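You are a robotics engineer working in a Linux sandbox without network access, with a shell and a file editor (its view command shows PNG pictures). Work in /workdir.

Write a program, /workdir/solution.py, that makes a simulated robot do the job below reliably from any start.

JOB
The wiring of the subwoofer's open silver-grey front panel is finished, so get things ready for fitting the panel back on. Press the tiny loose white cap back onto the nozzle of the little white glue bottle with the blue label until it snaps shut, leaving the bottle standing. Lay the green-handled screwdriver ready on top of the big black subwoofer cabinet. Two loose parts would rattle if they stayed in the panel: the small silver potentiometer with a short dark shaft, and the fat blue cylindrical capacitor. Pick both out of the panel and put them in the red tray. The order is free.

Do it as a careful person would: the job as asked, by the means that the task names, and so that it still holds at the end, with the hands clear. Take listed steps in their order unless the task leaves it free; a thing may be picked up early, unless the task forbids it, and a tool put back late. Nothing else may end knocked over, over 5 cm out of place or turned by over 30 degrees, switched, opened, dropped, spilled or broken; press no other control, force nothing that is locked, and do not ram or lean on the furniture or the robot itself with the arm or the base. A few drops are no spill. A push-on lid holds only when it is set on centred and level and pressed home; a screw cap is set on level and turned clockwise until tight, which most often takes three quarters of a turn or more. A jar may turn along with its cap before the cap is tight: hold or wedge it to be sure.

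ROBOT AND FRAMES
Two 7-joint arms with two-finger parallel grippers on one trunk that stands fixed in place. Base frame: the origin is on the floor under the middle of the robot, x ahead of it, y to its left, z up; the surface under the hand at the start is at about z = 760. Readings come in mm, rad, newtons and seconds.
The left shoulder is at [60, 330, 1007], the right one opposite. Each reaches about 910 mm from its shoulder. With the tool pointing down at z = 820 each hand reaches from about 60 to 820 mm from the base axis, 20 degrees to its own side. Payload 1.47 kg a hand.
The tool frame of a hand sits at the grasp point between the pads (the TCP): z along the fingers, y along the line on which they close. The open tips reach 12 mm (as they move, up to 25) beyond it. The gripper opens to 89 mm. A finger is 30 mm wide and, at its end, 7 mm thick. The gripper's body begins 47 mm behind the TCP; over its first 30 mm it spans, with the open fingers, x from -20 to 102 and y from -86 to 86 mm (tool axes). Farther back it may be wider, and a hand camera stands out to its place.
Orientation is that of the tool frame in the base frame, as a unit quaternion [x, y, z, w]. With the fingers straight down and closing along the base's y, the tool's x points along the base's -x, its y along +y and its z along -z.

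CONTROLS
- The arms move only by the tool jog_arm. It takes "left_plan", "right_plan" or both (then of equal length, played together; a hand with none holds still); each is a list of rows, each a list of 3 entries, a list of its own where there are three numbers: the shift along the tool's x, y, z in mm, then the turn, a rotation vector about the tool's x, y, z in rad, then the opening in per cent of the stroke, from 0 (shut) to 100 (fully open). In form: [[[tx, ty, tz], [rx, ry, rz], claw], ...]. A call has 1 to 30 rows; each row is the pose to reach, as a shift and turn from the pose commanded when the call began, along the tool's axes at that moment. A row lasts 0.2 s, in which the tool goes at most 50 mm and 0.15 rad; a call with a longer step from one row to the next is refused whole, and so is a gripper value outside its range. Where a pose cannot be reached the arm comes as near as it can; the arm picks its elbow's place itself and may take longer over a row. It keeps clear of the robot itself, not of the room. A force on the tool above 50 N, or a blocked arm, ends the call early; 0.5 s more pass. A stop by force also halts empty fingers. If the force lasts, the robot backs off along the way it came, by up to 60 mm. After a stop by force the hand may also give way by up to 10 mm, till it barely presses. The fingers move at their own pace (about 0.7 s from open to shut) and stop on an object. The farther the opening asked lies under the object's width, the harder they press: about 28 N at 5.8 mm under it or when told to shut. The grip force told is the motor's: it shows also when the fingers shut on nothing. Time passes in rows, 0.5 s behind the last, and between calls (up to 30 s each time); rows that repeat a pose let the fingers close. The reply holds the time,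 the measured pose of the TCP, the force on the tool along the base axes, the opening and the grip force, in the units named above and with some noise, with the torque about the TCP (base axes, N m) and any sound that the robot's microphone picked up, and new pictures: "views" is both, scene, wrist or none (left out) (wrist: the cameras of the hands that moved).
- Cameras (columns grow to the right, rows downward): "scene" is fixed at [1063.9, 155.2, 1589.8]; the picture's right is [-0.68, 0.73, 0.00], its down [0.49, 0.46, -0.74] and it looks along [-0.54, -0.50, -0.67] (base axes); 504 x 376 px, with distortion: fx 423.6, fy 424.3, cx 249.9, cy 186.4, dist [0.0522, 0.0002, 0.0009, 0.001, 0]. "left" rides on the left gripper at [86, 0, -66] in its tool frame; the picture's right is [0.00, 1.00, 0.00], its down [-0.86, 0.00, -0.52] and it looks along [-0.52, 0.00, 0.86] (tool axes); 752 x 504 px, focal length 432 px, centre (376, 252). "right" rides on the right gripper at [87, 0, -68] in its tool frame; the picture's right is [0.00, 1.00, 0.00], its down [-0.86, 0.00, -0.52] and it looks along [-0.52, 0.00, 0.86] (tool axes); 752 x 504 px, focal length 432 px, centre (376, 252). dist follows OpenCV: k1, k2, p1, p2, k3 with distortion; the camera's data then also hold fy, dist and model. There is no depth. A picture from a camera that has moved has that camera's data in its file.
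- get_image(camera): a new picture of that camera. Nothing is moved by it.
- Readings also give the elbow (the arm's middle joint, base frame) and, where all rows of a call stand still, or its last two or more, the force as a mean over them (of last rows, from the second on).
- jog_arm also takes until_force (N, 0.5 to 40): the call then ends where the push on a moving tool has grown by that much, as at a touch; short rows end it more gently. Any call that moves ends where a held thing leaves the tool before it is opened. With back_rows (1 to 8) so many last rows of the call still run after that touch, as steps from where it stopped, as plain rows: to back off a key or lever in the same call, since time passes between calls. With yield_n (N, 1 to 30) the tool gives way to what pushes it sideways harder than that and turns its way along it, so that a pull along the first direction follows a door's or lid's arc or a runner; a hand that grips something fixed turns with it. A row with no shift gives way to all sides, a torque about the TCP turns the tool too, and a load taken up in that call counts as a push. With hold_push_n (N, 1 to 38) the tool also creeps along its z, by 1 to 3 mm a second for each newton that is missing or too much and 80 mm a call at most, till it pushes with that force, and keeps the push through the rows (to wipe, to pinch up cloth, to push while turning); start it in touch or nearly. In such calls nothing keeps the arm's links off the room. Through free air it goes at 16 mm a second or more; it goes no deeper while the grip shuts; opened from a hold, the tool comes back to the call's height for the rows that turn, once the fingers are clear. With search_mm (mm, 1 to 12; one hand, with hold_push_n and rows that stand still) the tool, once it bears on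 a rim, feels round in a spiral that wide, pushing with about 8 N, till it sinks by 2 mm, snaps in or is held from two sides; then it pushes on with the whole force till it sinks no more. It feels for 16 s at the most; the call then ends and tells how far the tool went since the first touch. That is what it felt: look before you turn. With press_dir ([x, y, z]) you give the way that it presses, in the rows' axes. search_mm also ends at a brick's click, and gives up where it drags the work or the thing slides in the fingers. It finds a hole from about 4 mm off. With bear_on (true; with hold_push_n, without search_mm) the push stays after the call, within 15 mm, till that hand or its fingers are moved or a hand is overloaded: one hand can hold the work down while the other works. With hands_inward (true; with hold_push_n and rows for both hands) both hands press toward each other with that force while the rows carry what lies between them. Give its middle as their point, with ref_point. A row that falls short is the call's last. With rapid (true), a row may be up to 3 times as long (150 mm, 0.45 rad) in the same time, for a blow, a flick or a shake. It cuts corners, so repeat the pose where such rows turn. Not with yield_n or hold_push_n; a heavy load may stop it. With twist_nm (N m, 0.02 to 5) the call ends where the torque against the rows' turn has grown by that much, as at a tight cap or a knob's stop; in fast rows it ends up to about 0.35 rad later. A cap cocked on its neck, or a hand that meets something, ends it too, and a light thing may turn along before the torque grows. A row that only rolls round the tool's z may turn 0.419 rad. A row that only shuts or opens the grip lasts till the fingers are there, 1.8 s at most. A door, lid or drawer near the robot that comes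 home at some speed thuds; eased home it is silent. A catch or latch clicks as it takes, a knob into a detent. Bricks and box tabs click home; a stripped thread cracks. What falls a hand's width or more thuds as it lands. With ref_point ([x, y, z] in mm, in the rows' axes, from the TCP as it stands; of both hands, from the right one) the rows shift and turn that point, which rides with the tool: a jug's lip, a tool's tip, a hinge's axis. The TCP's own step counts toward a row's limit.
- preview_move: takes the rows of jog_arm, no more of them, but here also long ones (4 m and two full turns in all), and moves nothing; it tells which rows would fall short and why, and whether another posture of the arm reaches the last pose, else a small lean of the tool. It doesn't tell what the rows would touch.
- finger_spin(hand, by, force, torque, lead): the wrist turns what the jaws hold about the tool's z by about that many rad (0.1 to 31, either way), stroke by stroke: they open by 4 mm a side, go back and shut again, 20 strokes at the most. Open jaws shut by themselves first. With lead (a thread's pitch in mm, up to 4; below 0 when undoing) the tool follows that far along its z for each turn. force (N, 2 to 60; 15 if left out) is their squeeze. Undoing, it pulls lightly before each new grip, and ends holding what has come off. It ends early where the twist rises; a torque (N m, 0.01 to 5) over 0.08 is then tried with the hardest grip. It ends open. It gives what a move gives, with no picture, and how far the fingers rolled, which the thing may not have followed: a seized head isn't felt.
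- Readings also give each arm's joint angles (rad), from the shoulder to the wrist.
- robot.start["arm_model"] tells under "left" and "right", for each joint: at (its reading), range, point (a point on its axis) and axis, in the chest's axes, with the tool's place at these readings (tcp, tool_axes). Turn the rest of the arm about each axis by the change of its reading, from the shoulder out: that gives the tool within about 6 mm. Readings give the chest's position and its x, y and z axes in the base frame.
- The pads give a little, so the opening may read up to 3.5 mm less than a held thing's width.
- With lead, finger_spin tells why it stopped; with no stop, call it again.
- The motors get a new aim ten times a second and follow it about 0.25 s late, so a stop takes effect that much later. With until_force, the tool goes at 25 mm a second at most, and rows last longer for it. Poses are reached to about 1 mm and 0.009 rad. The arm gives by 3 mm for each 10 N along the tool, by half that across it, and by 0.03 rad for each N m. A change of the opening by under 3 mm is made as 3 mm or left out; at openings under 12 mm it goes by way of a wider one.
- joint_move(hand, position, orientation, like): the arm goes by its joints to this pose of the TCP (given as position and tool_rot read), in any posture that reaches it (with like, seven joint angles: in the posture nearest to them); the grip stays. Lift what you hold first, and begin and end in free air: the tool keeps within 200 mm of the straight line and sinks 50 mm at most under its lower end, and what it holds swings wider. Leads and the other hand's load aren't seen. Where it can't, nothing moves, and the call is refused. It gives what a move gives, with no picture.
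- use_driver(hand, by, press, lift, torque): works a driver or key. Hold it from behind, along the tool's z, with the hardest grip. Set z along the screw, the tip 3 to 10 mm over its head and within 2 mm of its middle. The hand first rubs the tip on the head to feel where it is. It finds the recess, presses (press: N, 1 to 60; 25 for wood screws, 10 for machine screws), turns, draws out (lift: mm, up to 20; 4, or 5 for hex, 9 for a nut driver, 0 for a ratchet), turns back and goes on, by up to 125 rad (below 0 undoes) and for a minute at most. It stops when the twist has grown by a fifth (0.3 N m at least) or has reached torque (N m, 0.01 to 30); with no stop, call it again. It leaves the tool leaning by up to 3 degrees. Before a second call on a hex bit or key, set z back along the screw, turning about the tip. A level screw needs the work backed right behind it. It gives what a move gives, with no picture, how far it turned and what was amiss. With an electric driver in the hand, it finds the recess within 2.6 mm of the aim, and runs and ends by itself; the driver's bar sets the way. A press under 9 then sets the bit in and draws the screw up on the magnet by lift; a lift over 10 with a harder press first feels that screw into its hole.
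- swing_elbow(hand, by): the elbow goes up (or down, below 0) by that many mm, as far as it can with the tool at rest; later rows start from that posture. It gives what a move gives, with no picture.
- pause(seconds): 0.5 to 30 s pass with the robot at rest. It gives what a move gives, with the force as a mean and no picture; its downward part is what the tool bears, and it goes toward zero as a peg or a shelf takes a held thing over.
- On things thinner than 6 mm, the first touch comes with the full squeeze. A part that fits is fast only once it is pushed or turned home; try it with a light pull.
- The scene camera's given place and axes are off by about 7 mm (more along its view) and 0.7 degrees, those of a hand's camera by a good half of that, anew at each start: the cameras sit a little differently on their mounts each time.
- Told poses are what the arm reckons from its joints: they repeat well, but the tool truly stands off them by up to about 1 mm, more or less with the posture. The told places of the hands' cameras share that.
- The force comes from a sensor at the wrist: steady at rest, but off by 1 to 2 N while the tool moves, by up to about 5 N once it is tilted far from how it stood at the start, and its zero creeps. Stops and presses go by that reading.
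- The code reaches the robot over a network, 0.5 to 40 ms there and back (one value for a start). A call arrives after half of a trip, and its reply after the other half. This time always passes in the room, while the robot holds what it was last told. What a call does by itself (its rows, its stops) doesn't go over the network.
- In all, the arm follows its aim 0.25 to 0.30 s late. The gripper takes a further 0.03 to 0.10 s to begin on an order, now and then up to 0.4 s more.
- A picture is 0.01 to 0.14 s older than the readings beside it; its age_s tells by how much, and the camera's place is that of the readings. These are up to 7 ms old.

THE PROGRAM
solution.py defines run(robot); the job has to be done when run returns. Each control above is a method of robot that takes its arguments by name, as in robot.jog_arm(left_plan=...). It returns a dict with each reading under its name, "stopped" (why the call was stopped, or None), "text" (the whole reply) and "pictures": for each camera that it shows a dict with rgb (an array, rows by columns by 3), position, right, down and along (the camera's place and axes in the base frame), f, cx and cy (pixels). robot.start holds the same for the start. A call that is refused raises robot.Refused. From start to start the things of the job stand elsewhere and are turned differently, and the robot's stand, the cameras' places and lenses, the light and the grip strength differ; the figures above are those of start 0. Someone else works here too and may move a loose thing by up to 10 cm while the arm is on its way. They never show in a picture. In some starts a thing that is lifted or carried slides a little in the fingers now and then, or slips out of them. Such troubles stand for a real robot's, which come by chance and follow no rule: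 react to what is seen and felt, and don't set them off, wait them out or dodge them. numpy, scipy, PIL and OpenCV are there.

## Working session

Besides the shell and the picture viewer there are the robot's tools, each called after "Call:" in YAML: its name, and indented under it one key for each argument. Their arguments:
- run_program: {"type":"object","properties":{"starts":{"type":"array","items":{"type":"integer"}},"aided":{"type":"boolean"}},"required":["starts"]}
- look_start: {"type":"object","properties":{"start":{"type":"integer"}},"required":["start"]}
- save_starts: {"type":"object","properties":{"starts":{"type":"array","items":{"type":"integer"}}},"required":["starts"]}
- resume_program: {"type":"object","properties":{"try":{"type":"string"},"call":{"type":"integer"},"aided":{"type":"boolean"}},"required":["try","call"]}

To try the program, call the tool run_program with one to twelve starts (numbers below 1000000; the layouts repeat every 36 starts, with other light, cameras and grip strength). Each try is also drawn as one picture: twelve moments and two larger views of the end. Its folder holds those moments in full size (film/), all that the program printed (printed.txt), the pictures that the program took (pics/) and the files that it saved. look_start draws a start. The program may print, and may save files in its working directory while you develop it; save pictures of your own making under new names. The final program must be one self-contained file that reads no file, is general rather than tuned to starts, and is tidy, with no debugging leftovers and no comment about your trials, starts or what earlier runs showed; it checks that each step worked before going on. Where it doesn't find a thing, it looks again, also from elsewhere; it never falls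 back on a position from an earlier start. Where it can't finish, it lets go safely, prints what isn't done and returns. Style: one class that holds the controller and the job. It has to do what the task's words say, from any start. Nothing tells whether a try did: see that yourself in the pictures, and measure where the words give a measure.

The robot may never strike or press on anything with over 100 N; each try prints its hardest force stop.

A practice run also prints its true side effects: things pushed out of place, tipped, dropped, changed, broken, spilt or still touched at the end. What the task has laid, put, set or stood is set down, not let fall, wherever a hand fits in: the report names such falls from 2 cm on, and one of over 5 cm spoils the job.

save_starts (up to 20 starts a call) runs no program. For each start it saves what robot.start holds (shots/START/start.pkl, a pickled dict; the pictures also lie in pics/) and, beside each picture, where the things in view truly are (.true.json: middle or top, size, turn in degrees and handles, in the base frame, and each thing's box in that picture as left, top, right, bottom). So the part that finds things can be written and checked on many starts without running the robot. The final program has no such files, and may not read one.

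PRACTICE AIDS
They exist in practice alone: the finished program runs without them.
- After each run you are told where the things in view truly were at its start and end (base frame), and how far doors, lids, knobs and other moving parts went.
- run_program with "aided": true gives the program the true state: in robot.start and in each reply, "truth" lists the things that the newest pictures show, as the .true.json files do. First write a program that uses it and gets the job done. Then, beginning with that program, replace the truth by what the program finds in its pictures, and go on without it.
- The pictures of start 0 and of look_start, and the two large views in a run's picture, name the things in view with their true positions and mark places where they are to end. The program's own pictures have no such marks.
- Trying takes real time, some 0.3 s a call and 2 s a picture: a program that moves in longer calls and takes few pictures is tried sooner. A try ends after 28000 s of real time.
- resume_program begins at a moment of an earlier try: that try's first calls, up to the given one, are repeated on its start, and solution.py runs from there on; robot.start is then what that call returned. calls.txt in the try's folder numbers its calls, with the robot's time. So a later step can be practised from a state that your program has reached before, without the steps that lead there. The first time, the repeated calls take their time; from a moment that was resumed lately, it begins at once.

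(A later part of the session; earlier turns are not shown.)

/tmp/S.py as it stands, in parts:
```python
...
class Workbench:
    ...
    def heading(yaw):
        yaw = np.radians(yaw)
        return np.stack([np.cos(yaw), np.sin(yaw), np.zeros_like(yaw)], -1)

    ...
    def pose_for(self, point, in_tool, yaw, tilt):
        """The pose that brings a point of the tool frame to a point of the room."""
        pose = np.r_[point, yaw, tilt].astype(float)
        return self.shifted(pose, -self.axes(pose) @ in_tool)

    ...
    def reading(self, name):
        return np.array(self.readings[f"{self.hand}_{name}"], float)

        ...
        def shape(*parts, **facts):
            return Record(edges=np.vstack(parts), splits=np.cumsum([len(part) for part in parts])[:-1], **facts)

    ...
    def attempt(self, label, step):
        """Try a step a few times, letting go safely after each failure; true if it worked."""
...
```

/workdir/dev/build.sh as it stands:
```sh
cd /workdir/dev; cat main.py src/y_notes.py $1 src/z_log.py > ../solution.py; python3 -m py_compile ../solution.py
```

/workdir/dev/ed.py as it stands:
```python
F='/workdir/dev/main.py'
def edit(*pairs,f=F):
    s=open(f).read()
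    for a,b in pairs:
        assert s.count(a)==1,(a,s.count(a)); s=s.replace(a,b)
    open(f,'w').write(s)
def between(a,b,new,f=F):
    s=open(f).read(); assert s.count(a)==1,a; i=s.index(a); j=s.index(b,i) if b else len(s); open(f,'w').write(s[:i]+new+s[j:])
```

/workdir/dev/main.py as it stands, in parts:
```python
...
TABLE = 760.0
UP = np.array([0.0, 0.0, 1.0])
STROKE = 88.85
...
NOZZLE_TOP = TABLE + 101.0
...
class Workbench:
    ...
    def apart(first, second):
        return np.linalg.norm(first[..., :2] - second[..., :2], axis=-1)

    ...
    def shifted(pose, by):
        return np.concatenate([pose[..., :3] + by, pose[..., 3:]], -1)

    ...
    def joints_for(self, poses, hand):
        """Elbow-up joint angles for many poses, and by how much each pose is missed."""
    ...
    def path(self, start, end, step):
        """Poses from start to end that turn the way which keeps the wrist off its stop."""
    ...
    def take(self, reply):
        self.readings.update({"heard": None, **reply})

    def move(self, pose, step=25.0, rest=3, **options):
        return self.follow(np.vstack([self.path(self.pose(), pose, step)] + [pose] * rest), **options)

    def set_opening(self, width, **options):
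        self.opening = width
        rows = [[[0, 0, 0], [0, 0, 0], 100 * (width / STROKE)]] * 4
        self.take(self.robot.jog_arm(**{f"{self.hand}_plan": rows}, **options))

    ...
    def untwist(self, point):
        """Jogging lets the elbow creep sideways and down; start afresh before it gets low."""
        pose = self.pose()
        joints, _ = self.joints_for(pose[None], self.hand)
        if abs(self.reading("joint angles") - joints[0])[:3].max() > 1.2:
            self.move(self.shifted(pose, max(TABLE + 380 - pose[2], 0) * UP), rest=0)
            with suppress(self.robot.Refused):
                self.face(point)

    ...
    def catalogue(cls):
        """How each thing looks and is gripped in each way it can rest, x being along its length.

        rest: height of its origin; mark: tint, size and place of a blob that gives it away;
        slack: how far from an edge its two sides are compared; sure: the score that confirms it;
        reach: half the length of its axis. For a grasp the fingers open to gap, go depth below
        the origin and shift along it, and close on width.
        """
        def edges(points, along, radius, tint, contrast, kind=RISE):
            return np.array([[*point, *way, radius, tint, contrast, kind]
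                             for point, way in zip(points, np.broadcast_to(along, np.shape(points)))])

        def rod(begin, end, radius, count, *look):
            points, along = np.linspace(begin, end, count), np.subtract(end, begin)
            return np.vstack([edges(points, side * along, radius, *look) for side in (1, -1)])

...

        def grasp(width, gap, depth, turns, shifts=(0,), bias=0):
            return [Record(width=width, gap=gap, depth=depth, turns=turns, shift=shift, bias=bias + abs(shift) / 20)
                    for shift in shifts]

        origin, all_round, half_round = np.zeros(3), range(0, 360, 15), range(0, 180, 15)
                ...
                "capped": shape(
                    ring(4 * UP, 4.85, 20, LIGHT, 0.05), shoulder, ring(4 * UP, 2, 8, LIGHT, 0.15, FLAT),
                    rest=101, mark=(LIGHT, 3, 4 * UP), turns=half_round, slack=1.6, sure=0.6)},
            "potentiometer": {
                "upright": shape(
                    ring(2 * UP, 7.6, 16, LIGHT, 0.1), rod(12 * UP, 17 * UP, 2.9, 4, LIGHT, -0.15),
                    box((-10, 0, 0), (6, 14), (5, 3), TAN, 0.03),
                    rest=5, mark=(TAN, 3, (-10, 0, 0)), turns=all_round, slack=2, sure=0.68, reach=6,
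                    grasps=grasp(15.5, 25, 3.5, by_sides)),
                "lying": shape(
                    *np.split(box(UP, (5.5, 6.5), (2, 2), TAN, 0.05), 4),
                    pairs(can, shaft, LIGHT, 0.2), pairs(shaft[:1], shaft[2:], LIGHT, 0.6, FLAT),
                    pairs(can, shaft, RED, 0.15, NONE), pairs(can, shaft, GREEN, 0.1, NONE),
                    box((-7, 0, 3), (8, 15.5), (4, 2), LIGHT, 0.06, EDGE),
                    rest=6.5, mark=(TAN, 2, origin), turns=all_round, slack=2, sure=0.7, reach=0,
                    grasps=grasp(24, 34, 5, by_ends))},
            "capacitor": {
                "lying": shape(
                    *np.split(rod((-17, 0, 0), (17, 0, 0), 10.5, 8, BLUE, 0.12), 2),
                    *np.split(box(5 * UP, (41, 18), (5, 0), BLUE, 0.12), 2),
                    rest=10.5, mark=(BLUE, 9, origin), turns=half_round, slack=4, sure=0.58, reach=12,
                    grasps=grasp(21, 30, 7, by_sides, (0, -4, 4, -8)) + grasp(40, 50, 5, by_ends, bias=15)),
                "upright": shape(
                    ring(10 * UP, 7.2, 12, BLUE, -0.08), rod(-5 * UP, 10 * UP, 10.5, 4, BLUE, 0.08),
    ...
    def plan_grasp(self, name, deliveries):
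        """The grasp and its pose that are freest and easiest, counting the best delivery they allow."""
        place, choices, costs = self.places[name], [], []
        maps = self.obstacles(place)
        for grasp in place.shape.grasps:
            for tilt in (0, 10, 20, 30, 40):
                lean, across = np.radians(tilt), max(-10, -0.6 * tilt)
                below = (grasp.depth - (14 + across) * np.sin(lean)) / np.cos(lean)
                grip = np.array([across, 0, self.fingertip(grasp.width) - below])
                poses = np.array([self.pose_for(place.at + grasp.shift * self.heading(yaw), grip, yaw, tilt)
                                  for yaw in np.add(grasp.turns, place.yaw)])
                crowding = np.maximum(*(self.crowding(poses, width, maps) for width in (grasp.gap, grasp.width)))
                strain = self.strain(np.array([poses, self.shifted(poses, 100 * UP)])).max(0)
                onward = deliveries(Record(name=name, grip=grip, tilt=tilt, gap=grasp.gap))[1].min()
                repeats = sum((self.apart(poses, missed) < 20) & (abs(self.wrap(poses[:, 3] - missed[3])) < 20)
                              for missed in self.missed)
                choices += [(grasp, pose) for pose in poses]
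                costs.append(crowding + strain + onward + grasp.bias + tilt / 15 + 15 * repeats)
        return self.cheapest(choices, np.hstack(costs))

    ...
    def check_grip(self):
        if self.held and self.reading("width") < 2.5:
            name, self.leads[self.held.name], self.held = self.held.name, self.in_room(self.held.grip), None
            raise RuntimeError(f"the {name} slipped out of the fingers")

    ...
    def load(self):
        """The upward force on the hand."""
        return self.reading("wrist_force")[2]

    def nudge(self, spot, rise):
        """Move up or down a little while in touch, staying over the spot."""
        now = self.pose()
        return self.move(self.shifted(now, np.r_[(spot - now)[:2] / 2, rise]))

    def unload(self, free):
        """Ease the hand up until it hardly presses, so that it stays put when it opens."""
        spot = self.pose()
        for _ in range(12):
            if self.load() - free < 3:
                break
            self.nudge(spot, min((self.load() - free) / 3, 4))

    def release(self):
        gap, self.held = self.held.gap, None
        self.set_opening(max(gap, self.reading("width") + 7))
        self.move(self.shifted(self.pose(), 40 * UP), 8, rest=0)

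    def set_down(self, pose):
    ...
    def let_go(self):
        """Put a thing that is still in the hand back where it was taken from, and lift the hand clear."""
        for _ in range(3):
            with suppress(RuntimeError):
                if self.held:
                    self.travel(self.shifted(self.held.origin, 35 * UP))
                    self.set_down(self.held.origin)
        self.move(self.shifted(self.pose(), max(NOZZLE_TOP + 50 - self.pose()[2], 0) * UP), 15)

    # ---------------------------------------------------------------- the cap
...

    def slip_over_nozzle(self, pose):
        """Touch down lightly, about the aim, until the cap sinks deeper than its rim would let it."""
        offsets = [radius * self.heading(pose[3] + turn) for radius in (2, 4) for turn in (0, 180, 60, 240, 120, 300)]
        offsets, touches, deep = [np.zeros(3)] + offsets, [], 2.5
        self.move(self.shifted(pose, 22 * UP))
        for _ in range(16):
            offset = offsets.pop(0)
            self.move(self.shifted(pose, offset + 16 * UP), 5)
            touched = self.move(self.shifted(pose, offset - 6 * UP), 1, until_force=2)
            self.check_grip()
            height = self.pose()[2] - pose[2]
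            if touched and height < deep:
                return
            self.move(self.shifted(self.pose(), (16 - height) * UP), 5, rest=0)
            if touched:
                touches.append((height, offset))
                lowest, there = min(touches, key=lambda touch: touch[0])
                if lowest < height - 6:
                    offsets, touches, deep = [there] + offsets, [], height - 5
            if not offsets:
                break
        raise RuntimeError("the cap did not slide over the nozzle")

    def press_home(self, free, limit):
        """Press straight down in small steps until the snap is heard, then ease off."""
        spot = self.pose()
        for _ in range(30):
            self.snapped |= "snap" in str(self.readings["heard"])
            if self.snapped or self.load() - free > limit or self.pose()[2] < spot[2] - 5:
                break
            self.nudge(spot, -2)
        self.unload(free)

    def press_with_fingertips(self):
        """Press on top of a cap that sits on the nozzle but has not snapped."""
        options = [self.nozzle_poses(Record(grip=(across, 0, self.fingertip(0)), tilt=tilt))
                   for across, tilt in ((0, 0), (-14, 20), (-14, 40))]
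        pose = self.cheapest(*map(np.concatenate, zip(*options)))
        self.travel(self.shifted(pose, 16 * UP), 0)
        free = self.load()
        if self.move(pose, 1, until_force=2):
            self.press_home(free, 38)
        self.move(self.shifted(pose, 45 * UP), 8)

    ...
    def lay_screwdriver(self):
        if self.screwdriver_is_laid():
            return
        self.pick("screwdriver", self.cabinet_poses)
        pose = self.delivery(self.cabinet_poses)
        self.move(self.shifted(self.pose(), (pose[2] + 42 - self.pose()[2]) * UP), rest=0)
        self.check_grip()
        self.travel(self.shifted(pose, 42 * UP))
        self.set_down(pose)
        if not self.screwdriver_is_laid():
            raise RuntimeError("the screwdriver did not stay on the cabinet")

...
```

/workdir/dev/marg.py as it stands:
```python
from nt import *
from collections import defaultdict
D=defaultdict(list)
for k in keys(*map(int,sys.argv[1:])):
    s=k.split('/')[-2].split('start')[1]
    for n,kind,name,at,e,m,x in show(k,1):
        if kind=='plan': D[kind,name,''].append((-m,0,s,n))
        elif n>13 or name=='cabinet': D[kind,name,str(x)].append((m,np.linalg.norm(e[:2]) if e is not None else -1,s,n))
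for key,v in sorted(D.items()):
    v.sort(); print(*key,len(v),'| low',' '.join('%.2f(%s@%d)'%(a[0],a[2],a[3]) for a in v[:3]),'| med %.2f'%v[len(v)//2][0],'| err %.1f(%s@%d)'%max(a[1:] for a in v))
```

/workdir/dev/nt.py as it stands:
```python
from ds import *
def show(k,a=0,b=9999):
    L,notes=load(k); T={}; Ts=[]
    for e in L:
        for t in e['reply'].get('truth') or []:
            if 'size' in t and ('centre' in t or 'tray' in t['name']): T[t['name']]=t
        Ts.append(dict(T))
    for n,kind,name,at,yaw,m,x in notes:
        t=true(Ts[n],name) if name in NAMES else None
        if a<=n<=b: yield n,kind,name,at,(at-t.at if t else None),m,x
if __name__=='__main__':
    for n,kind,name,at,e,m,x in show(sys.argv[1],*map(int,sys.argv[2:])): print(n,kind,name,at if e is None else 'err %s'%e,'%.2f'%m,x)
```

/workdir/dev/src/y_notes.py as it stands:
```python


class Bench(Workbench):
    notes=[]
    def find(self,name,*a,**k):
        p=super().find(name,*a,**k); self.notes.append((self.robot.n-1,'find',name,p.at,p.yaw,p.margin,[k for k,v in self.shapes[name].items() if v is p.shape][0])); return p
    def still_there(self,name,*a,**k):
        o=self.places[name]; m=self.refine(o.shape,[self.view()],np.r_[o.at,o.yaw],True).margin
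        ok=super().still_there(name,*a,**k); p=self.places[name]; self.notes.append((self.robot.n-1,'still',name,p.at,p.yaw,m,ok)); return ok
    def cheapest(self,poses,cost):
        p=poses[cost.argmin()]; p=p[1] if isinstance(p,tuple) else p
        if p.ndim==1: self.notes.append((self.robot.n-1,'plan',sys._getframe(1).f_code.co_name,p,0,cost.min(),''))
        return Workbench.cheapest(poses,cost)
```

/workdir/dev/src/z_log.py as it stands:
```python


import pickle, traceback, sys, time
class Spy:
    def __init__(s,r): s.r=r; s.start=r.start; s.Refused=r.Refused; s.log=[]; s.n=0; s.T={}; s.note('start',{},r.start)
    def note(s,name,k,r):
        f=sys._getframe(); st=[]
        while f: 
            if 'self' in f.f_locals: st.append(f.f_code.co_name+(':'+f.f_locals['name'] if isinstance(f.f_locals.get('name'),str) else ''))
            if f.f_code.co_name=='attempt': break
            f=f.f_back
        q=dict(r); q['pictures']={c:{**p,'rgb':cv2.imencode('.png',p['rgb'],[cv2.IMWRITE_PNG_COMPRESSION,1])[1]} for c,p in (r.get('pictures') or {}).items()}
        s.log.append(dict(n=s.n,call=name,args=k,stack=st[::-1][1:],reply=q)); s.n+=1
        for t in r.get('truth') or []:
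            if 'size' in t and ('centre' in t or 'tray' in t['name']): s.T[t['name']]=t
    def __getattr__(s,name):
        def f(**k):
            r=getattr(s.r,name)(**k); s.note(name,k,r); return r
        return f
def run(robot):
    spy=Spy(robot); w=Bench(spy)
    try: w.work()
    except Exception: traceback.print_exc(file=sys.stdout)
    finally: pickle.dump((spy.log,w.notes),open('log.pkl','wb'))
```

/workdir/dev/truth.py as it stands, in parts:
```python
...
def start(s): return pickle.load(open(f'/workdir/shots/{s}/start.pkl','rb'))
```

```bash
cd /workdir/dev; cat > /tmp/e.py <<'E'
import sys; sys.path.insert(0,'/workdir/dev')
from ed import *
between('    def slip_over_nozzle','    def press_with_fingertips','''    def slip_over_nozzle(self, pose):
        """Touch down lightly where the nozzle most likely is, until the cap sinks past its rim.

        On the nozzle the cap sinks 8 mm deeper than on its rim. That also tells the two apart
        when the cap has slid down in the fingers.
        """
        offsets = np.mgrid[-14:15, -14:15, :1].reshape(3, -1).T / 2
        gaps, odds = self.apart(offsets[:, None], offsets), 1 / (3 + (offsets ** 2).sum(1)) ** 2
        heights, deep = np.full(len(offsets), np.inf), 0.5
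        self.move(self.shifted(pose, 22 * UP))
        for _ in range(24):
            aim = (np.exp(-gaps ** 2 / 2) @ odds).argmax()
            self.move(self.shifted(pose, offsets[aim] + 16 * UP), 5)
            touched = self.move(self.shifted(pose, offsets[aim] - 6 * UP), 1, until_force=2)
            self.check_grip()
            heights[aim] = height = self.pose()[2] - pose[2] if touched else np.inf
            if height < deep:
                return
            self.rise_to(pose[2] + 16, 5)
            odds *= (1 - 0.9 * np.exp(-gaps[aim] ** 2 / 3)) * np.where((gaps[aim] < 6) == (5.5 < height < 20), 1, 0.2)
            if touched and height > heights.min() + 7:
                odds, deep = np.exp(-gaps[heights.argmin()] ** 2), height - 6.5
        raise RuntimeError("the cap did not slide over the nozzle")

    def press_home(self, free, limit):
        """Press straight down in small steps until the snap is heard, then ease off."""
        spot = self.pose()
        for _ in range(30):
            self.snapped |= "snap" in str(self.readings["heard"])
            if self.snapped or self.load() - free > limit or self.pose()[2] < spot[2] - 4:
                break
            self.nudge(spot, -2)
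        if not self.snapped and self.load() - free < 3:
            raise RuntimeError("the push went past the nozzle")
        self.unload(free)

''')
edit(('''    def set_opening(''','''    def rise_to(self, z, step=25.0):
        pose = self.pose()
        self.move(self.shifted(pose, max(z - pose[2], 0) * UP), step, rest=0)

    def set_opening('''),
('''            self.move(self.shifted(pose, max(TABLE + 380 - pose[2], 0) * UP), rest=0)
''','''            self.rise_to(TABLE + 380)
'''),
('''        pose = self.pose()
        joints, _ = self.joints_for(pose[None], self.hand)
''','''        joints, _ = self.joints_for(self.pose()[None], self.hand)
'''),
('''        self.move(self.shifted(self.pose(), 40 * UP), 8, rest=0)
''','''        self.rise_to(self.pose()[2] + 40, 8)
'''),
('''        self.move(self.shifted(self.pose(), max(NOZZLE_TOP + 50 - self.pose()[2], 0) * UP), 15)
''','''        self.rise_to(NOZZLE_TOP + 50, 15)
'''),
('''        self.move(self.shifted(self.pose(), (pose[2] + 42 - self.pose()[2]) * UP), rest=0)
''','''        self.rise_to(pose[2] + 42)
'''),
('''    def set_opening(self, width, **options):''','''    def set_opening(self, width):'''),
('''        rows = [[[0, 0, 0], [0, 0, 0], 100 * (width / STROKE)]] * 4
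        self.take(self.robot.jog_arm(**{f"{self.hand}_plan": rows}, **options))''','''        rows = [[[0, 0, 0], [0, 0, 0], 100 * (width / STROKE)]] * 4
        self.take(self.robot.jog_arm(**{f"{self.hand}_plan": rows}))'''),
('grasps=grasp(15.5, 25, 3.5, by_sides)),','grasps=grasp(15.5, 25, 3.5, by_sides) + grasp(6.3, 16, -8, all_round, bias=10)),'),
('grasps=grasp(24, 34, 5, by_ends))},','grasps=grasp(24, 34, 5, by_ends) + grasp(6.3, 16, 4.5, [0], [13], bias=5))},'),
)
E
python3 /tmp/e.py; grep -n "def hand_points" -A3 main.py; python3 marg.py 11 | tail -20 | cut -c1-200
```

```text
99:    def hand_points(self, width):
100-        """Points that fill the fingers and the rest of the hand, in the tool frame."""
101-        half, tip = width / 2, self.fingertip(width)
102-        fingers = [(-15, 15, half, half + 6.5, tip - 10, tip),
find bottle capped 12 | low 0.13(27@50) 0.15(29@44) 0.16(25@47) | med 0.19 | err 2.2(23@47)
find bottle open 13 | low 0.06(27@14) 0.07(24@14) 0.07(29@14) | med 0.11 | err 2.0(25@14)
find cabinet upright 12 | low 0.08(25@6) 0.09(32@6) 0.10(21@6) | med 0.13 | err 6.5(23@6)
find cap upright 12 | low 0.13(31@18) 0.13(35@18) 0.14(29@18) | med 0.14 | err 2.1(25@18)
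find capacitor lying 24 | low 0.18(31@114) 0.19(30@98) 0.19(24@106) | med 0.21 | err 2.9(23@100)
find potentiometer upright 25 | low 0.21(31@110) 0.22(32@101) 0.22(27@98) | med 0.24 | err 2.1(23@76)
find screwdriver lying 24 | low 0.15(31@50) 0.16(29@48) 0.16(25@51) | med 0.20 | err 3.1(23@68)
find tray upright 39 | low -0.25(31@71) -0.13(31@75) 0.09(30@117) | med 0.11 | err 793.2(31@71)
plan delivery  49 | low -12.00(24@88) -9.29(32@115) -8.91(30@83) | med -2.16 | err 0.0(35@113)
plan plan_grasp  49 | low -13.75(26@97) -13.25(24@78) -12.20(21@76) | med -6.82 | err 0.0(35@104)
still bottle False 1 | low -0.08(21@27) | med -0.08 | err 0.4(21@27)
still bottle True 12 | low -0.07(23@27) -0.03(26@27) -0.01(21@33) | med 0.17 | err 1.6(23@27)
still cap True 12 | low -0.01(25@20) -0.01(35@20) 0.01(24@20) | med 0.08 | err 1.6(23@20)
still capacitor True 12 | low 0.02(25@101) 0.06(27@106) 0.07(31@116) | med 0.17 | err 2.8(23@102)
still potentiometer True 13 | low -0.05(30@76) -0.02(31@91) -0.02(32@81) | med 0.03 | err 2.2(23@79)
still screwdriver True 12 | low 0.09(31@52) 0.13(23@53) 0.14(29@50) | med 0.15 | err 3.5(25@53)
still tray True 24 | low 0.01(23@109) 0.03(21@111) 0.05(27@113) | med 0.15 | err 3.6(32@88)
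```

```bash
cd /workdir/dev; cat > /tmp/e.py <<'E'
import sys; sys.path.insert(0,'/workdir/dev')
from ed import *
edit(('''            odds *= (1 - 0.9 * np.exp(-gaps[aim] ** 2 / 3)) * np.where((gaps[aim] < 6) == (5.5 < height < 20), 1, 0.2)
''','''            on_rim = touched and height > 5.5
            odds *= (1 - 0.9 * np.exp(-gaps[aim] ** 2 / 3)) * np.where((gaps[aim] < 6) == on_rim, 1, 0.2)
'''),
('if touched and height > heights.min() + 7:','if on_rim and height > heights.min() + 7:'),
('''        def grasp(width, gap, depth, turns, shifts=(0,), bias=0):
            return [Record(width=width, gap=gap, depth=depth, turns=turns, shift=shift, bias=bias + abs(shift) / 20)
                    for shift in shifts]
''','''        def grasp(width, gap, depth, turns, shifts=(0,), up=0, bias=0):
            return [Record(width=width, gap=gap, depth=depth, turns=turns, shift=shift, up=up,
                           bias=bias + abs(shift) / 20) for shift in shifts]
'''),
('grasp(6.3, 16, -8, all_round, bias=10)','grasp(6.3, 16, 7, all_round, up=14, bias=10)'),
('''        reach: half the length of its axis. For a grasp the fingers open to gap, go depth below
        the origin and shift along it, and close on width.
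''','''        reach: half the length of its axis. A grasp aims at a point that lies shift ahead of the
        origin and up above it; the fingers open to gap, go depth below it and close on width.
'''),
('''                poses = np.array([self.pose_for(place.at + grasp.shift * self.heading(yaw), grip, yaw, tilt)
''','''                poses = np.array([self.pose_for(middle + grasp.shift * self.heading(yaw), grip, yaw, tilt)
'''),
('''        for grasp in place.shape.grasps:
''','''        for grasp in place.shape.grasps:
            middle = place.at + grasp.up * UP
'''))
E
python3 /tmp/e.py; cat > src/x_cap.py <<'E'


class Bench(Bench):
    first=True
    def work(self):
        self.attempt('survey',self.survey); print('done',self.attempt('cap',self.cap_bottle))
        for g in self.shapes['potentiometer']['upright'].grasps[:1]: g.bias=100
        print('done',self.attempt('pot',partial(self.put_in_tray,'potentiometer')))
    def pick(self,name,d):
        super().pick(name,d); R=Rotation.from_quat(self.reading('tool_rot')).inv()
        if name=='cap' and self.first:
            rng=np.random.default_rng(int(self.robot.start['pictures']['left']['rgb'].sum())); e=rng.uniform(2,4.5)*self.heading(rng.uniform(0,360)); print('aside',e.round(1))
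            self.held.grip=self.held.grip+R.apply(e); self.first=False
E
sh build.sh src/x_cap.py
```

```text
(no output)
```

Call:
run_program:
  starts: [2,5,7,9,16,17]
  aided: true

```text
start 2: the program ran to its end; ended at 182 s after 83 calls; force stops 0; side effects: none; picture: runs/016_start2/film.png
truly, at the start (base frame, mm): instant glue bottle middle [585.0, -499.0, 811.0], turned -92.0 degrees; green screwdriver middle [500.0, -495.0, 774.0], turned -90.0 degrees; subwoofer cabinet middle [823.0, -276.0, 880.0], turned -78.0 degrees; loose potentiometer middle [556.0, -276.0, 783.0], turned -90.0 degrees; red scrap tray top [520.0, 20.0, 763.0], turned -90.0 degrees; blue capacitor middle [544.0, -357.0, 784.0], turned 0.0 degrees
truly, at the end (base frame, mm): instant glue bottle middle [586.0, -499.0, 811.0], turned -92.0 degrees; green screwdriver middle [500.0, -495.0, 774.0], turned -90.0 degrees; subwoofer cabinet middle [823.0, -276.0, 880.0], turned -78.0 degrees; loose potentiometer middle [520.0, -5.0, 776.0], turned -61.0 degrees; red scrap tray top [520.0, 20.0, 763.0], turned -90.0 degrees; blue capacitor middle [544.0, -357.0, 784.0], turned 0.0 degrees; red solder spool middle [542.0, -78.0, 800.0], turned 110.0 degrees; red scrap tray middle [520.0, 20.0, 772.0], turned -90.0 degrees; speaker mains cord middle [597.0, -129.0, 716.0]; satellite speaker middle [740.0, 2.0, 836.0], turned 107.0 degrees; ribbon cable wire middle [657.0, -269.0, 831.0]; ribbon cable wire middle [659.0, -271.0, 831.0]; ribbon cable wire middle [660.0, -273.0, 832.0]; ribbon cable wire middle [661.0, -275.0, 833.0]; white speaker wire middle [773.0, -45.0, 776.0]; silver front panel middle [561.0, -317.0, 785.0], turned -105.0 degrees
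truly, parts that move: speaker switch turns from -11 (shut) to 11 (open) degrees: -11 at the start, -11 to -11 on the way, -11 at the end
aside [-3.   2.5  0. ]
done True
done True

start 5: the program ran to its end; ended at 219 s after 95 calls; force stops 0; side effects: none; picture: runs/016_start5/film.png
truly, at the start (base frame, mm): instant glue bottle middle [427.0, -474.0, 811.0], turned 54.0 degrees; green screwdriver middle [350.0, -495.0, 774.0], turned -90.0 degrees; subwoofer cabinet middle [673.0, -276.0, 880.0], turned -78.0 degrees; loose potentiometer middle [406.0, -276.0, 783.0], turned -90.0 degrees; red scrap tray top [370.0, 20.0, 763.0], turned -90.0 degrees; blue capacitor middle [394.0, -357.0, 784.0], turned 0.0 degrees; red solder spool middle [392.0, -78.0, 800.0], turned 110.0 degrees; lilac signal wire middle [427.0, -366.0, 796.0]; ribbon cable wire middle [511.0, -275.0, 833.0]; ribbon cable wire middle [507.0, -269.0, 831.0]; lilac signal wire middle [432.0, -367.0, 796.0]; ribbon cable wire middle [510.0, -273.0, 832.0]; ribbon cable wire middle [509.0, -271.0, 831.0]; lilac signal wire middle [436.0, -368.0, 797.0]
truly, at the end (base frame, mm): instant glue bottle middle [426.0, -475.0, 811.0], turned 54.0 degrees; green screwdriver middle [350.0, -495.0, 774.0], turned -90.0 degrees; subwoofer cabinet middle [673.0, -276.0, 880.0], turned -78.0 degrees; loose potentiometer middle [370.0, 43.0, 776.0], turned 0.0 degrees; red scrap tray top [370.0, 20.0, 763.0], turned -90.0 degrees; blue capacitor middle [394.0, -357.0, 784.0], turned 0.0 degrees; red scrap tray middle [370.0, 20.0, 772.0], turned -90.0 degrees; red solder spool middle [392.0, -78.0, 800.0], turned 110.0 degrees; black key fob middle [481.0, 190.0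, 764.0], turned -125.0 degrees; speaker mains cord middle [447.0, -129.0, 716.0]; satellite speaker middle [590.0, 3.0, 836.0], turned 107.0 degrees; speaker switch middle [257.0, -64.0, 626.0], turned to -11.0 degrees (shut -11.0, open 11.0); speaker plug middle [250.0, -128.0, 618.0], turned -90.0 degrees; white speaker wire middle [623.0, -45.0, 776.0]; black motorbike key middle [400.0, 330.0, 763.0], turned -90.0 degrees; ribbon cable wire middle [507.0, -269.0, 831.0]
truly, parts that move: speaker switch turns from -11 (shut) to 11 (open) degrees: -11 at the start, -11 to -11 on the way, -11 at the end
aside [-0.3 -4.1  0. ]
done True
done True

start 7: the program ran to its end; ended at 238 s after 113 calls; force stops 0; side effects: none; picture: runs/016_start7/film.png
truly, at the start (base frame, mm): instant glue bottle middle [750.0, 100.0, 811.0], turned 99.0 degrees; green screwdriver middle [704.0, 74.0, 774.0], turned -45.0 degrees; subwoofer cabinet middle [777.0, 457.0, 880.0], turned -33.0 degrees; loose potentiometer middle [588.0, 269.0, 783.0], turned -45.0 degrees; red scrap tray top [354.0, 453.0, 763.0], turned -45.0 degrees; blue capacitor middle [637.0, 203.0, 784.0], turned 45.0 degrees
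truly, at the end (base frame, mm): instant glue bottle middle [750.0, 98.0, 811.0], turned 99.0 degrees; green screwdriver middle [704.0, 74.0, 774.0], turned -45.0 degrees; subwoofer cabinet middle [777.0, 457.0, 880.0], turned -33.0 degrees; loose potentiometer middle [341.0, 471.0, 776.0], turned 149.0 degrees; red scrap tray top [354.0, 453.0, 763.0], turned -45.0 degrees; blue capacitor middle [637.0, 204.0, 784.0], turned 45.0 degrees; red solder spool middle [438.0, 399.0, 800.0], turned 155.0 degrees; red scrap tray middle [354.0, 453.0, 772.0], turned -45.0 degrees; satellite speaker middle [522.0, 596.0, 836.0], turned 152.0 degrees; speaker mains cord middle [513.0, 401.0, 716.0]; white speaker wire middle [578.0, 585.0, 776.0]; black key fob middle [312.0, 651.0, 764.0], turned -80.0 degrees; ribbon cable wire middle [655.0, 345.0, 831.0]; ribbon cable wire middle [658.0, 345.0, 831.0]; ribbon cable wire middle [660.0, 344.0, 832.0]; ribbon cable wire middle [662.0, 344.0, 833.0]
truly, parts that move: speaker switch turns from -11 (shut) to 11 (open) degrees: -11 at the start, -11 to -11 on the way, -11 at the end
aside [-3.6  1.1  0. ]
done True
done True

start 9: the program ran to its end; ended at 222 s after 106 calls; force stops 0; side effects: none; picture: runs/016_start9/film.png
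truly, at the start (base frame, mm): instant glue bottle middle [776.0, 77.0, 811.0], turned 23.0 degrees; green screwdriver middle [739.0, 39.0, 774.0], turned -45.0 degrees; subwoofer cabinet middle [812.0, 422.0, 880.0], turned -32.0 degrees; loose potentiometer middle [624.0, 234.0, 783.0], turned -45.0 degrees; red scrap tray top [389.0, 417.0, 763.0], turned -45.0 degrees; blue capacitor middle [672.0, 168.0, 784.0], turned 45.0 degrees
truly, at the end (base frame, mm): instant glue bottle middle [776.0, 77.0, 811.0], turned 24.0 degrees; green screwdriver middle [739.0, 39.0, 774.0], turned -45.0 degrees; subwoofer cabinet middle [812.0, 422.0, 880.0], turned -32.0 degrees; loose potentiometer middle [402.0, 401.0, 776.0], turned -43.0 degrees; red scrap tray top [389.0, 417.0, 763.0], turned -45.0 degrees; blue capacitor middle [672.0, 168.0, 784.0], turned 45.0 degrees; red scrap tray middle [389.0, 417.0, 772.0], turned -45.0 degrees; red solder spool middle [474.0, 364.0, 800.0], turned 155.0 degrees; black key fob middle [347.0, 616.0, 764.0], turned -80.0 degrees; satellite speaker middle [557.0, 561.0, 836.0], turned 152.0 degrees; speaker mains cord middle [549.0, 366.0, 716.0]; speaker switch middle [368.0, 278.0, 626.0], turned to -11.0 degrees (shut -11.0, open 11.0); black phone middle [353.0, 776.0, 764.0], turned 35.0 degrees; satellite speaker middle [508.0, 771.0, 836.0], turned 162.0 degrees; satellite speaker middle [600.0, 709.0, 836.0], turned 155.0 degrees; bunch of keys middle [255.0, 766.0, 766.0], turned -45.0 degrees
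truly, parts that move: speaker switch turns from -11 (shut) to 11 (open) degrees: -11 at the start, -11 to -11 on the way, -11 at the end
aside [-3.3  1.   0. ]
done True
done True

start 16: the program ran to its end; ended at 361 s after 171 calls; force stops 0; side effects: none; picture: runs/016_start16/film.png
truly, at the start (base frame, mm): instant glue bottle middle [775.0, 68.0, 811.0], turned -100.0 degrees; green screwdriver middle [739.0, 39.0, 774.0], turned -45.0 degrees; subwoofer cabinet middle [812.0, 422.0, 880.0], turned -33.0 degrees; loose potentiometer middle [624.0, 233.0, 783.0], turned -45.0 degrees; red scrap tray top [389.0, 417.0, 763.0], turned -45.0 degrees; blue capacitor middle [672.0, 168.0, 784.0], turned 45.0 degrees
truly, at the end (base frame, mm): instant glue bottle middle [775.0, 68.0, 811.0], turned -100.0 degrees; green screwdriver middle [739.0, 39.0, 774.0], turned -45.0 degrees; subwoofer cabinet middle [812.0, 422.0, 880.0], turned -33.0 degrees; loose potentiometer middle [371.0, 434.0, 776.0], turned -105.0 degrees; red scrap tray top [389.0, 417.0, 763.0], turned -45.0 degrees; blue capacitor middle [672.0, 168.0, 784.0], turned 45.0 degrees; red scrap tray middle [389.0, 417.0, 772.0], turned -45.0 degrees; black key fob middle [347.0, 615.0, 764.0], turned -80.0 degrees; red solder spool middle [474.0, 363.0, 800.0], turned 155.0 degrees; satellite speaker middle [557.0, 561.0, 836.0], turned 152.0 degrees; speaker mains cord middle [549.0, 366.0, 716.0]; satellite speaker middle [508.0, 770.0, 836.0], turned 161.0 degrees; satellite speaker middle [600.0, 709.0, 836.0], turned 155.0 degrees; speaker switch middle [368.0, 278.0, 626.0], turned to -11.0 degrees (shut -11.0, open 11.0); white speaker wire middle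 [658.0, 651.0, 767.0]; white speaker wire middle [693.0, 560.0, 770.0]
truly, parts that move: speaker switch turns from -11 (shut) to 11 (open) degrees: -11 at the start, -11 to -11 on the way, -11 at the end
aside [0.3 4.1 0. ]
cap: the cap did not slide over the nozzle
done True
done True

start 17: the program ran to its end; ended at 177 s after 79 calls; force stops 0; side effects: none; picture: runs/016_start17/film.png
truly, at the start (base frame, mm): instant glue bottle middle [838.0, 39.0, 811.0], turned 78.0 degrees; green screwdriver middle [810.0, -32.0, 774.0], turned -45.0 degrees; subwoofer cabinet middle [883.0, 351.0, 880.0], turned -33.0 degrees; loose potentiometer middle [694.0, 163.0, 783.0], turned -45.0 degrees; red scrap tray top [460.0, 346.0, 763.0], turned -45.0 degrees; blue capacitor middle [743.0, 97.0, 784.0], turned 45.0 degrees; red solder spool middle [544.0, 293.0, 800.0], turned 155.0 degrees
truly, at the end (base frame, mm): instant glue bottle middle [839.0, 40.0, 811.0], turned 78.0 degrees; green screwdriver middle [810.0, -32.0, 774.0], turned -45.0 degrees; subwoofer cabinet middle [883.0, 351.0, 880.0], turned -33.0 degrees; loose potentiometer middle [445.0, 366.0, 776.0], turned 126.0 degrees; red scrap tray top [461.0, 347.0, 763.0], turned -45.0 degrees; blue capacitor middle [743.0, 97.0, 784.0], turned 45.0 degrees; red solder spool middle [544.0, 293.0, 800.0], turned 155.0 degrees; red scrap tray middle [461.0, 347.0, 772.0], turned -45.0 degrees; speaker mains cord middle [619.0, 295.0, 716.0]; satellite speaker middle [628.0, 490.0, 836.0], turned 152.0 degrees; black key fob middle [418.0, 545.0, 764.0], turned -80.0 degrees; speaker switch middle [439.0, 207.0, 626.0], turned to -11.0 degrees (shut -11.0,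 open 11.0); speaker plug middle [479.0, 157.0, 618.0], turned -45.0 degrees; ribbon cable wire middle [761.0, 239.0, 831.0]; ribbon cable wire middle [764.0, 239.0, 831.0]; ribbon cable wire middle [766.0, 238.0, 832.0]
truly, parts that move: speaker switch turns from -11 (shut) to 11 (open) degrees: -11 at the start, -11 to -11 on the way, -11 at the end
aside [-1.8 -1.6  0. ]
done True
done True
```

```bash
cd /workdir/dev; cat > src/x_move.py <<'E'


class Bench(Bench):
    rng=None; moved=()
    def fake(self,name):
        if self.rng is None: self.rng=np.random.default_rng(int(self.robot.start['pictures']['left']['rgb'].sum()))
        if name in self.moved: return
        self.moved+=(name,); p=self.places[name]
        while True:
            e=self.rng.uniform(15,100)*self.heading(self.rng.uniform(0,360)); c=self.cloud
            if name in('bottle','tray') or (c[self.apart(c,p.at+e)<30,2]>805).sum()<10: break
        p.at=p.at+e; p.yaw+=self.rng.uniform(-30,30); self.leads[name]=p.at; print('MOVE',name,self.robot.n,e.round())
    def pick(self,name,d):
        self.fake(name); super().pick(name,d)
        if name=='cap': self.fake('bottle')
        if name=='capacitor': self.fake('tray')
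E
sh build.sh src/x_move.py
```

```text
(no output)
```

Call:
run_program:
  starts: [3,8,10,18,19,20]
  aided: true

```text
start 3: the program ran to its end; ended at 401 s after 176 calls; force stops 0; side effects: none; picture: runs/017_start3/film.png
truly, at the start (base frame, mm): instant glue bottle middle [777.0, 74.0, 811.0], turned -155.0 degrees; green screwdriver middle [739.0, 39.0, 774.0], turned -45.0 degrees; subwoofer cabinet middle [812.0, 422.0, 880.0], turned -33.0 degrees; loose potentiometer middle [624.0, 233.0, 783.0], turned -45.0 degrees; red scrap tray top [389.0, 417.0, 763.0], turned -45.0 degrees; blue capacitor middle [672.0, 168.0, 784.0], turned 45.0 degrees
truly, at the end (base frame, mm): instant glue bottle middle [777.0, 74.0, 811.0], turned -155.0 degrees; green screwdriver middle [839.0, 452.0, 1004.0], turned 46.0 degrees; subwoofer cabinet middle [812.0, 422.0, 880.0], turned -33.0 degrees; loose potentiometer middle [406.0, 403.0, 776.0], turned -131.0 degrees; red scrap tray top [389.0, 417.0, 763.0], turned -45.0 degrees; blue capacitor middle [373.0, 433.0, 775.0], turned -135.0 degrees; red scrap tray middle [389.0, 417.0, 772.0], turned -45.0 degrees; black key fob middle [347.0, 615.0, 764.0], turned -80.0 degrees; red solder spool middle [474.0, 363.0, 800.0], turned 155.0 degrees; satellite speaker middle [557.0, 561.0, 836.0], turned 152.0 degrees; speaker mains cord middle [549.0, 366.0, 716.0]; satellite speaker middle [600.0, 709.0, 836.0], turned 155.0 degrees; speaker switch middle [368.0, 278.0, 626.0], turned to -11.0 degrees (shut -11.0, open 11.0); white speaker wire middle [658.0, 651.0, 767.0]; white speaker wire middle [693.0, 560.0, 770.0]; speaker plug middle [409.0, 228.0, 618.0], turned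 -45.0 degrees
truly, parts that move: speaker switch turns from -11 (shut) to 11 (open) degrees: -11 at the start, -11 to -11 on the way, -11 at the end
MOVE cap 19 [38. 24.  0.]
cap on the glue bottle: the cap is no longer where it was seen
MOVE bottle 40 [-10.  14.   0.]
MOVE screwdriver 77 [-2. 27.  0.]
screwdriver on the cabinet: the screwdriver is no longer where it was seen
MOVE potentiometer 108 [-4. 98.  0.]
potentiometer in the tray: the potentiometer is no longer where it was seen
MOVE capacitor 146 [-18. -14.   0.]
capacitor in the tray: the capacitor is no longer where it was seen
MOVE tray 159 [ -9. -13.   0.]

start 8: the program ran to its end; ended at 451 s after 192 calls; force stops 0; side effects: none; picture: runs/017_start8/film.png
truly, at the start (base frame, mm): instant glue bottle middle [798.0, 89.0, 811.0], turned -163.0 degrees; green screwdriver middle [739.0, 39.0, 774.0], turned -45.0 degrees; subwoofer cabinet middle [812.0, 422.0, 880.0], turned -32.0 degrees; loose potentiometer middle [624.0, 234.0, 783.0], turned -45.0 degrees; red scrap tray top [389.0, 417.0, 763.0], turned -45.0 degrees; blue capacitor middle [672.0, 168.0, 784.0], turned 45.0 degrees
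truly, at the end (base frame, mm): green screwdriver middle [834.0, 463.0, 1004.0], turned 27.0 degrees; subwoofer cabinet middle [812.0, 422.0, 880.0], turned -32.0 degrees; loose potentiometer middle [373.0, 435.0, 776.0], turned 136.0 degrees; red scrap tray top [389.0, 418.0, 763.0], turned -45.0 degrees; blue capacitor middle [408.0, 399.0, 775.0], turned 49.0 degrees; red solder spool middle [474.0, 364.0, 800.0], turned 155.0 degrees; red scrap tray middle [389.0, 418.0, 772.0], turned -45.0 degrees; speaker mains cord middle [549.0, 366.0, 716.0]; ribbon cable wire middle [690.0, 310.0, 831.0]; satellite speaker middle [557.0, 561.0, 836.0], turned 152.0 degrees; ribbon cable wire middle [693.0, 310.0, 831.0]; ribbon cable wire middle [695.0, 309.0, 832.0]; silver front panel middle [656.0, 208.0, 785.0], turned -60.0 degrees; white speaker wire middle [613.0, 550.0, 776.0]; speaker switch middle [368.0, 278.0, 626.0], turned to -11.0 degrees (shut -11.0, open 11.0); speaker plug middle [409.0, 228.0, 618.0], turned -45.0 degrees
truly, parts that move: wire stripper handle turns from -62 (shut) to 4 (open) degrees: 0 at the start, 0 to 0 on the way, 0 at the end; speaker switch turns from -11 (shut) to 11 (open) degrees: -11 at the start, -11 to -11 on the way, -11 at the end
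MOVE cap 19 [  8. -26.   0.]
cap on the glue bottle: the cap is no longer where it was seen
MOVE bottle 36 [ 63. -43.   0.]
cap on the glue bottle: no free pose within reach
MOVE screwdriver 87 [28. 16.  0.]
screwdriver on the cabinet: the screwdriver is no longer where it was seen
MOVE potentiometer 118 [-52.   6.   0.]
potentiometer in the tray: the potentiometer is no longer where it was seen
MOVE capacitor 155 [-74. -35.   0.]
capacitor in the tray: the capacitor is no longer where it was seen
MOVE tray 172 [40. 70.  0.]

start 10: the program ran to its end; ended at 428 s after 173 calls; force stops 0; side effects: none; picture: runs/017_start10/film.png
truly, at the start (base frame, mm): instant glue bottle middle [655.0, -500.0, 811.0], turned 29.0 degrees; green screwdriver middle [600.0, -495.0, 774.0], turned -90.0 degrees; subwoofer cabinet middle [923.0, -276.0, 880.0], turned -78.0 degrees; loose potentiometer middle [656.0, -276.0, 783.0], turned -90.0 degrees; red scrap tray top [620.0, 20.0, 763.0], turned -90.0 degrees; blue capacitor middle [644.0, -357.0, 784.0], turned 0.0 degrees; red solder spool middle [642.0, -78.0, 800.0], turned 110.0 degrees; red scrap tray middle [620.0, 20.0, 772.0], turned -90.0 degrees
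truly, at the end (base frame, mm): instant glue bottle middle [656.0, -500.0, 811.0], turned 29.0 degrees; green screwdriver middle [951.0, -268.0, 1006.0], turned 2.0 degrees; subwoofer cabinet middle [923.0, -276.0, 880.0], turned -78.0 degrees; loose potentiometer middle [621.0, -3.0, 776.0], turned 178.0 degrees; red scrap tray top [620.0, 20.0, 763.0], turned -90.0 degrees; blue capacitor middle [617.0, 46.0, 775.0], turned 6.0 degrees; red solder spool middle [642.0, -78.0, 800.0], turned 110.0 degrees; red scrap tray middle [620.0, 20.0, 772.0], turned -90.0 degrees; speaker mains cord middle [697.0, -129.0, 716.0]; satellite speaker middle [840.0, 2.0, 836.0], turned 107.0 degrees; black key fob middle [731.0, 189.0, 764.0], turned -125.0 degrees; speaker switch middle [507.0, -64.0, 626.0], turned to -11.0 degrees (shut -11.0, open 11.0); ribbon cable wire middle [757.0, -269.0, 831.0]; ribbon cable wire middle [759.0, -271.0, 831.0]; white speaker wire middle [873.0, -45.0, 776.0]; ribbon cable wire middle [760.0, -273.0, 832.0]
truly, parts that move: speaker switch turns from -11 (shut) to 11 (open) degrees: -11 at the start, -11 to -11 on the way, -11 at the end
MOVE cap 27 [-9. 24.  0.]
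cap on the glue bottle: the cap is no longer where it was seen
MOVE bottle 44 [-51.  -6.   0.]
MOVE screwdriver 79 [21. -6.  0.]
screwdriver on the cabinet: the screwdriver is no longer where it was seen
MOVE potentiometer 112 [-14. -16.   0.]
potentiometer in the tray: the potentiometer is no longer where it was seen
MOVE capacitor 143 [37.  5.  0.]
capacitor in the tray: the capacitor is no longer where it was seen
MOVE tray 156 [ -3. -50.   0.]

start 18: the program ran to its end; ended at 389 s after 173 calls; force stops 0; side effects: none; picture: runs/017_start18/film.png
truly, at the start (base frame, mm): instant glue bottle middle [788.0, 77.0, 811.0], turned -105.0 degrees; green screwdriver middle [739.0, 39.0, 774.0], turned -45.0 degrees; subwoofer cabinet middle [812.0, 422.0, 880.0], turned -32.0 degrees; loose potentiometer middle [624.0, 234.0, 783.0], turned -45.0 degrees; red scrap tray top [389.0, 417.0, 763.0], turned -45.0 degrees; blue capacitor middle [672.0, 168.0, 784.0], turned 45.0 degrees; red solder spool middle [474.0, 364.0, 800.0], turned 155.0 degrees
truly, at the end (base frame, mm): instant glue bottle middle [788.0, 76.0, 811.0], turned -105.0 degrees; green screwdriver middle [826.0, 463.0, 1004.0], turned 48.0 degrees; subwoofer cabinet middle [812.0, 422.0, 880.0], turned -32.0 degrees; loose potentiometer middle [372.0, 434.0, 776.0], turned -137.0 degrees; red scrap tray top [389.0, 417.0, 763.0], turned -45.0 degrees; blue capacitor middle [404.0, 400.0, 775.0], turned 45.0 degrees; red solder spool middle [474.0, 364.0, 800.0], turned 155.0 degrees; red scrap tray middle [389.0, 417.0, 772.0], turned -45.0 degrees; speaker mains cord middle [549.0, 366.0, 716.0]; satellite speaker middle [557.0, 561.0, 836.0], turned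 152.0 degrees; ribbon cable wire middle [690.0, 310.0, 831.0]; ribbon cable wire middle [693.0, 310.0, 831.0]; ribbon cable wire middle [695.0, 309.0, 832.0]; ribbon cable wire middle [698.0, 309.0, 833.0]; silver front panel middle [656.0, 208.0, 785.0], turned -60.0 degrees; white speaker wire middle [613.0, 550.0, 776.0]
truly, parts that move: speaker switch turns from -11 (shut) to 11 (open) degrees: -11 at the start, -11 to -11 on the way, -11 at the end
MOVE cap 19 [-41.   4.   0.]
cap on the glue bottle: the cap is no longer where it was seen
MOVE bottle 36 [29. 72.  0.]
MOVE screwdriver 70 [20. 11.  0.]
screwdriver on the cabinet: the screwdriver is no longer where it was seen
MOVE potentiometer 101 [61.  2.  0.]
potentiometer in the tray: the potentiometer is no longer where it was seen
MOVE capacitor 140 [16.  9.  0.]
capacitor in the tray: the capacitor is no longer where it was seen
MOVE tray 153 [-49.  27.   0.]

start 19: the program ran to its end; ended at 433 s after 185 calls; force stops 0; side effects: none; picture: runs/017_start19/film.png
truly, at the start (base frame, mm): instant glue bottle middle [556.0, -511.0, 811.0], turned 169.0 degrees; green screwdriver middle [500.0, -545.0, 774.0], turned -90.0 degrees; subwoofer cabinet middle [823.0, -326.0, 880.0], turned -78.0 degrees; loose potentiometer middle [556.0, -326.0, 783.0], turned -90.0 degrees; red scrap tray top [520.0, -30.0, 763.0], turned -90.0 degrees; blue capacitor middle [544.0, -407.0, 784.0], turned 0.0 degrees; red solder spool middle [542.0, -128.0, 800.0], turned 110.0 degrees; red scrap tray middle [520.0, -30.0, 772.0], turned -90.0 degrees
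truly, at the end (base frame, mm): instant glue bottle middle [556.0, -511.0, 811.0], turned 169.0 degrees; green screwdriver middle [865.0, -322.0, 1004.0], turned 10.0 degrees; subwoofer cabinet middle [823.0, -326.0, 880.0], turned -78.0 degrees; loose potentiometer middle [521.0, -52.0, 776.0], turned 178.0 degrees; red scrap tray top [520.0, -30.0, 763.0], turned -90.0 degrees; blue capacitor middle [520.0, -4.0, 775.0], turned -179.0 degrees; red scrap tray middle [520.0, -30.0, 772.0], turned -90.0 degrees; red solder spool middle [542.0, -128.0, 800.0], turned 110.0 degrees; speaker mains cord middle [597.0, -179.0, 716.0]; black key fob middle [631.0, 140.0, 764.0], turned -125.0 degrees; satellite speaker middle [740.0, -48.0, 836.0], turned 107.0 degrees; speaker switch middle [407.0, -114.0, 626.0], turned to -11.0 degrees (shut -11.0, open 11.0); speaker plug middle [400.0, -178.0, 618.0], turned -90.0 degrees; white speaker wire middle [773.0, -95.0, 776.0]; ribbon cable wire middle [657.0, -319.0, 831.0]; ribbon cable wire middle [659.0, -321.0, 831.0]
truly, parts that move: speaker switch turns from -11 (shut) to 11 (open) degrees: -11 at the start, -11 to -11 on the way, -11 at the end
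MOVE cap 19 [-60.  20.   0.]
cap on the glue bottle: the cap is no longer where it was seen
MOVE bottle 42 [-15. -36.   0.]
MOVE screwdriver 76 [-12. -42.   0.]
screwdriver on the cabinet: the screwdriver is no longer where it was seen
MOVE potentiometer 113 [-18. -15.   0.]
potentiometer in the tray: the potentiometer is no longer where it was seen
MOVE capacitor 146 [-91.  19.   0.]
capacitor in the tray: the capacitor is no longer where it was seen
MOVE tray 163 [-67. -12.   0.]

start 20: the program ran to its end; ended at 430 s after 180 calls; force stops 0; side effects: none; picture: runs/017_start20/film.png
truly, at the start (base frame, mm): instant glue bottle middle [547.0, -487.0, 811.0], turned -42.0 degrees; green screwdriver middle [500.0, -495.0, 774.0], turned -90.0 degrees; subwoofer cabinet middle [823.0, -276.0, 880.0], turned -78.0 degrees; loose potentiometer middle [556.0, -276.0, 783.0], turned -90.0 degrees; red scrap tray top [520.0, 20.0, 763.0], turned -90.0 degrees; blue capacitor middle [544.0, -357.0, 784.0], turned 0.0 degrees
truly, at the end (base frame, mm): instant glue bottle middle [547.0, -488.0, 811.0], turned -42.0 degrees; green screwdriver middle [866.0, -273.0, 1004.0], turned 12.0 degrees; subwoofer cabinet middle [823.0, -276.0, 880.0], turned -78.0 degrees; loose potentiometer middle [520.0, -2.0, 776.0], turned -58.0 degrees; red scrap tray top [520.0, 20.0, 763.0], turned -90.0 degrees; blue capacitor middle [520.0, 47.0, 775.0], turned -179.0 degrees; red solder spool middle [542.0, -78.0, 800.0], turned 110.0 degrees; red scrap tray middle [520.0, 20.0, 772.0], turned -90.0 degrees; satellite speaker middle [740.0, 3.0, 836.0], turned 107.0 degrees; black key fob middle [631.0, 190.0, 764.0], turned -125.0 degrees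; white speaker wire middle [773.0, -45.0, 776.0]; speaker mains cord middle [597.0, -129.0, 716.0]; ribbon cable wire middle [657.0, -269.0, 831.0]; ribbon cable wire middle [659.0, -271.0, 831.0]; ribbon cable wire middle [660.0, -273.0, 832.0]; ribbon cable wire middle [661.0, -275.0, 833.0]
truly, parts that move: black pincers handle turns from -4 (shut) to 22 (open) degrees: 0 at the start, 0 to 0 on the way, 0 at the end; speaker switch turns from -11 (shut) to 11 (open) degrees: -11 at the start, -11 to -11 on the way, -11 at the end
MOVE cap 19 [ -9. -29.   0.]
cap on the glue bottle: the cap is no longer where it was seen
MOVE bottle 38 [49. 17.  0.]
MOVE screwdriver 71 [ 5. 23.  0.]
screwdriver on the cabinet: the screwdriver is no longer where it was seen
MOVE potentiometer 104 [-44.   7.   0.]
potentiometer in the tray: the potentiometer is no longer where it was seen
MOVE capacitor 140 [62. 64.  0.]
capacitor in the tray: the capacitor is no longer where it was seen
MOVE tray 159 [ 33. -65.   0.]
```

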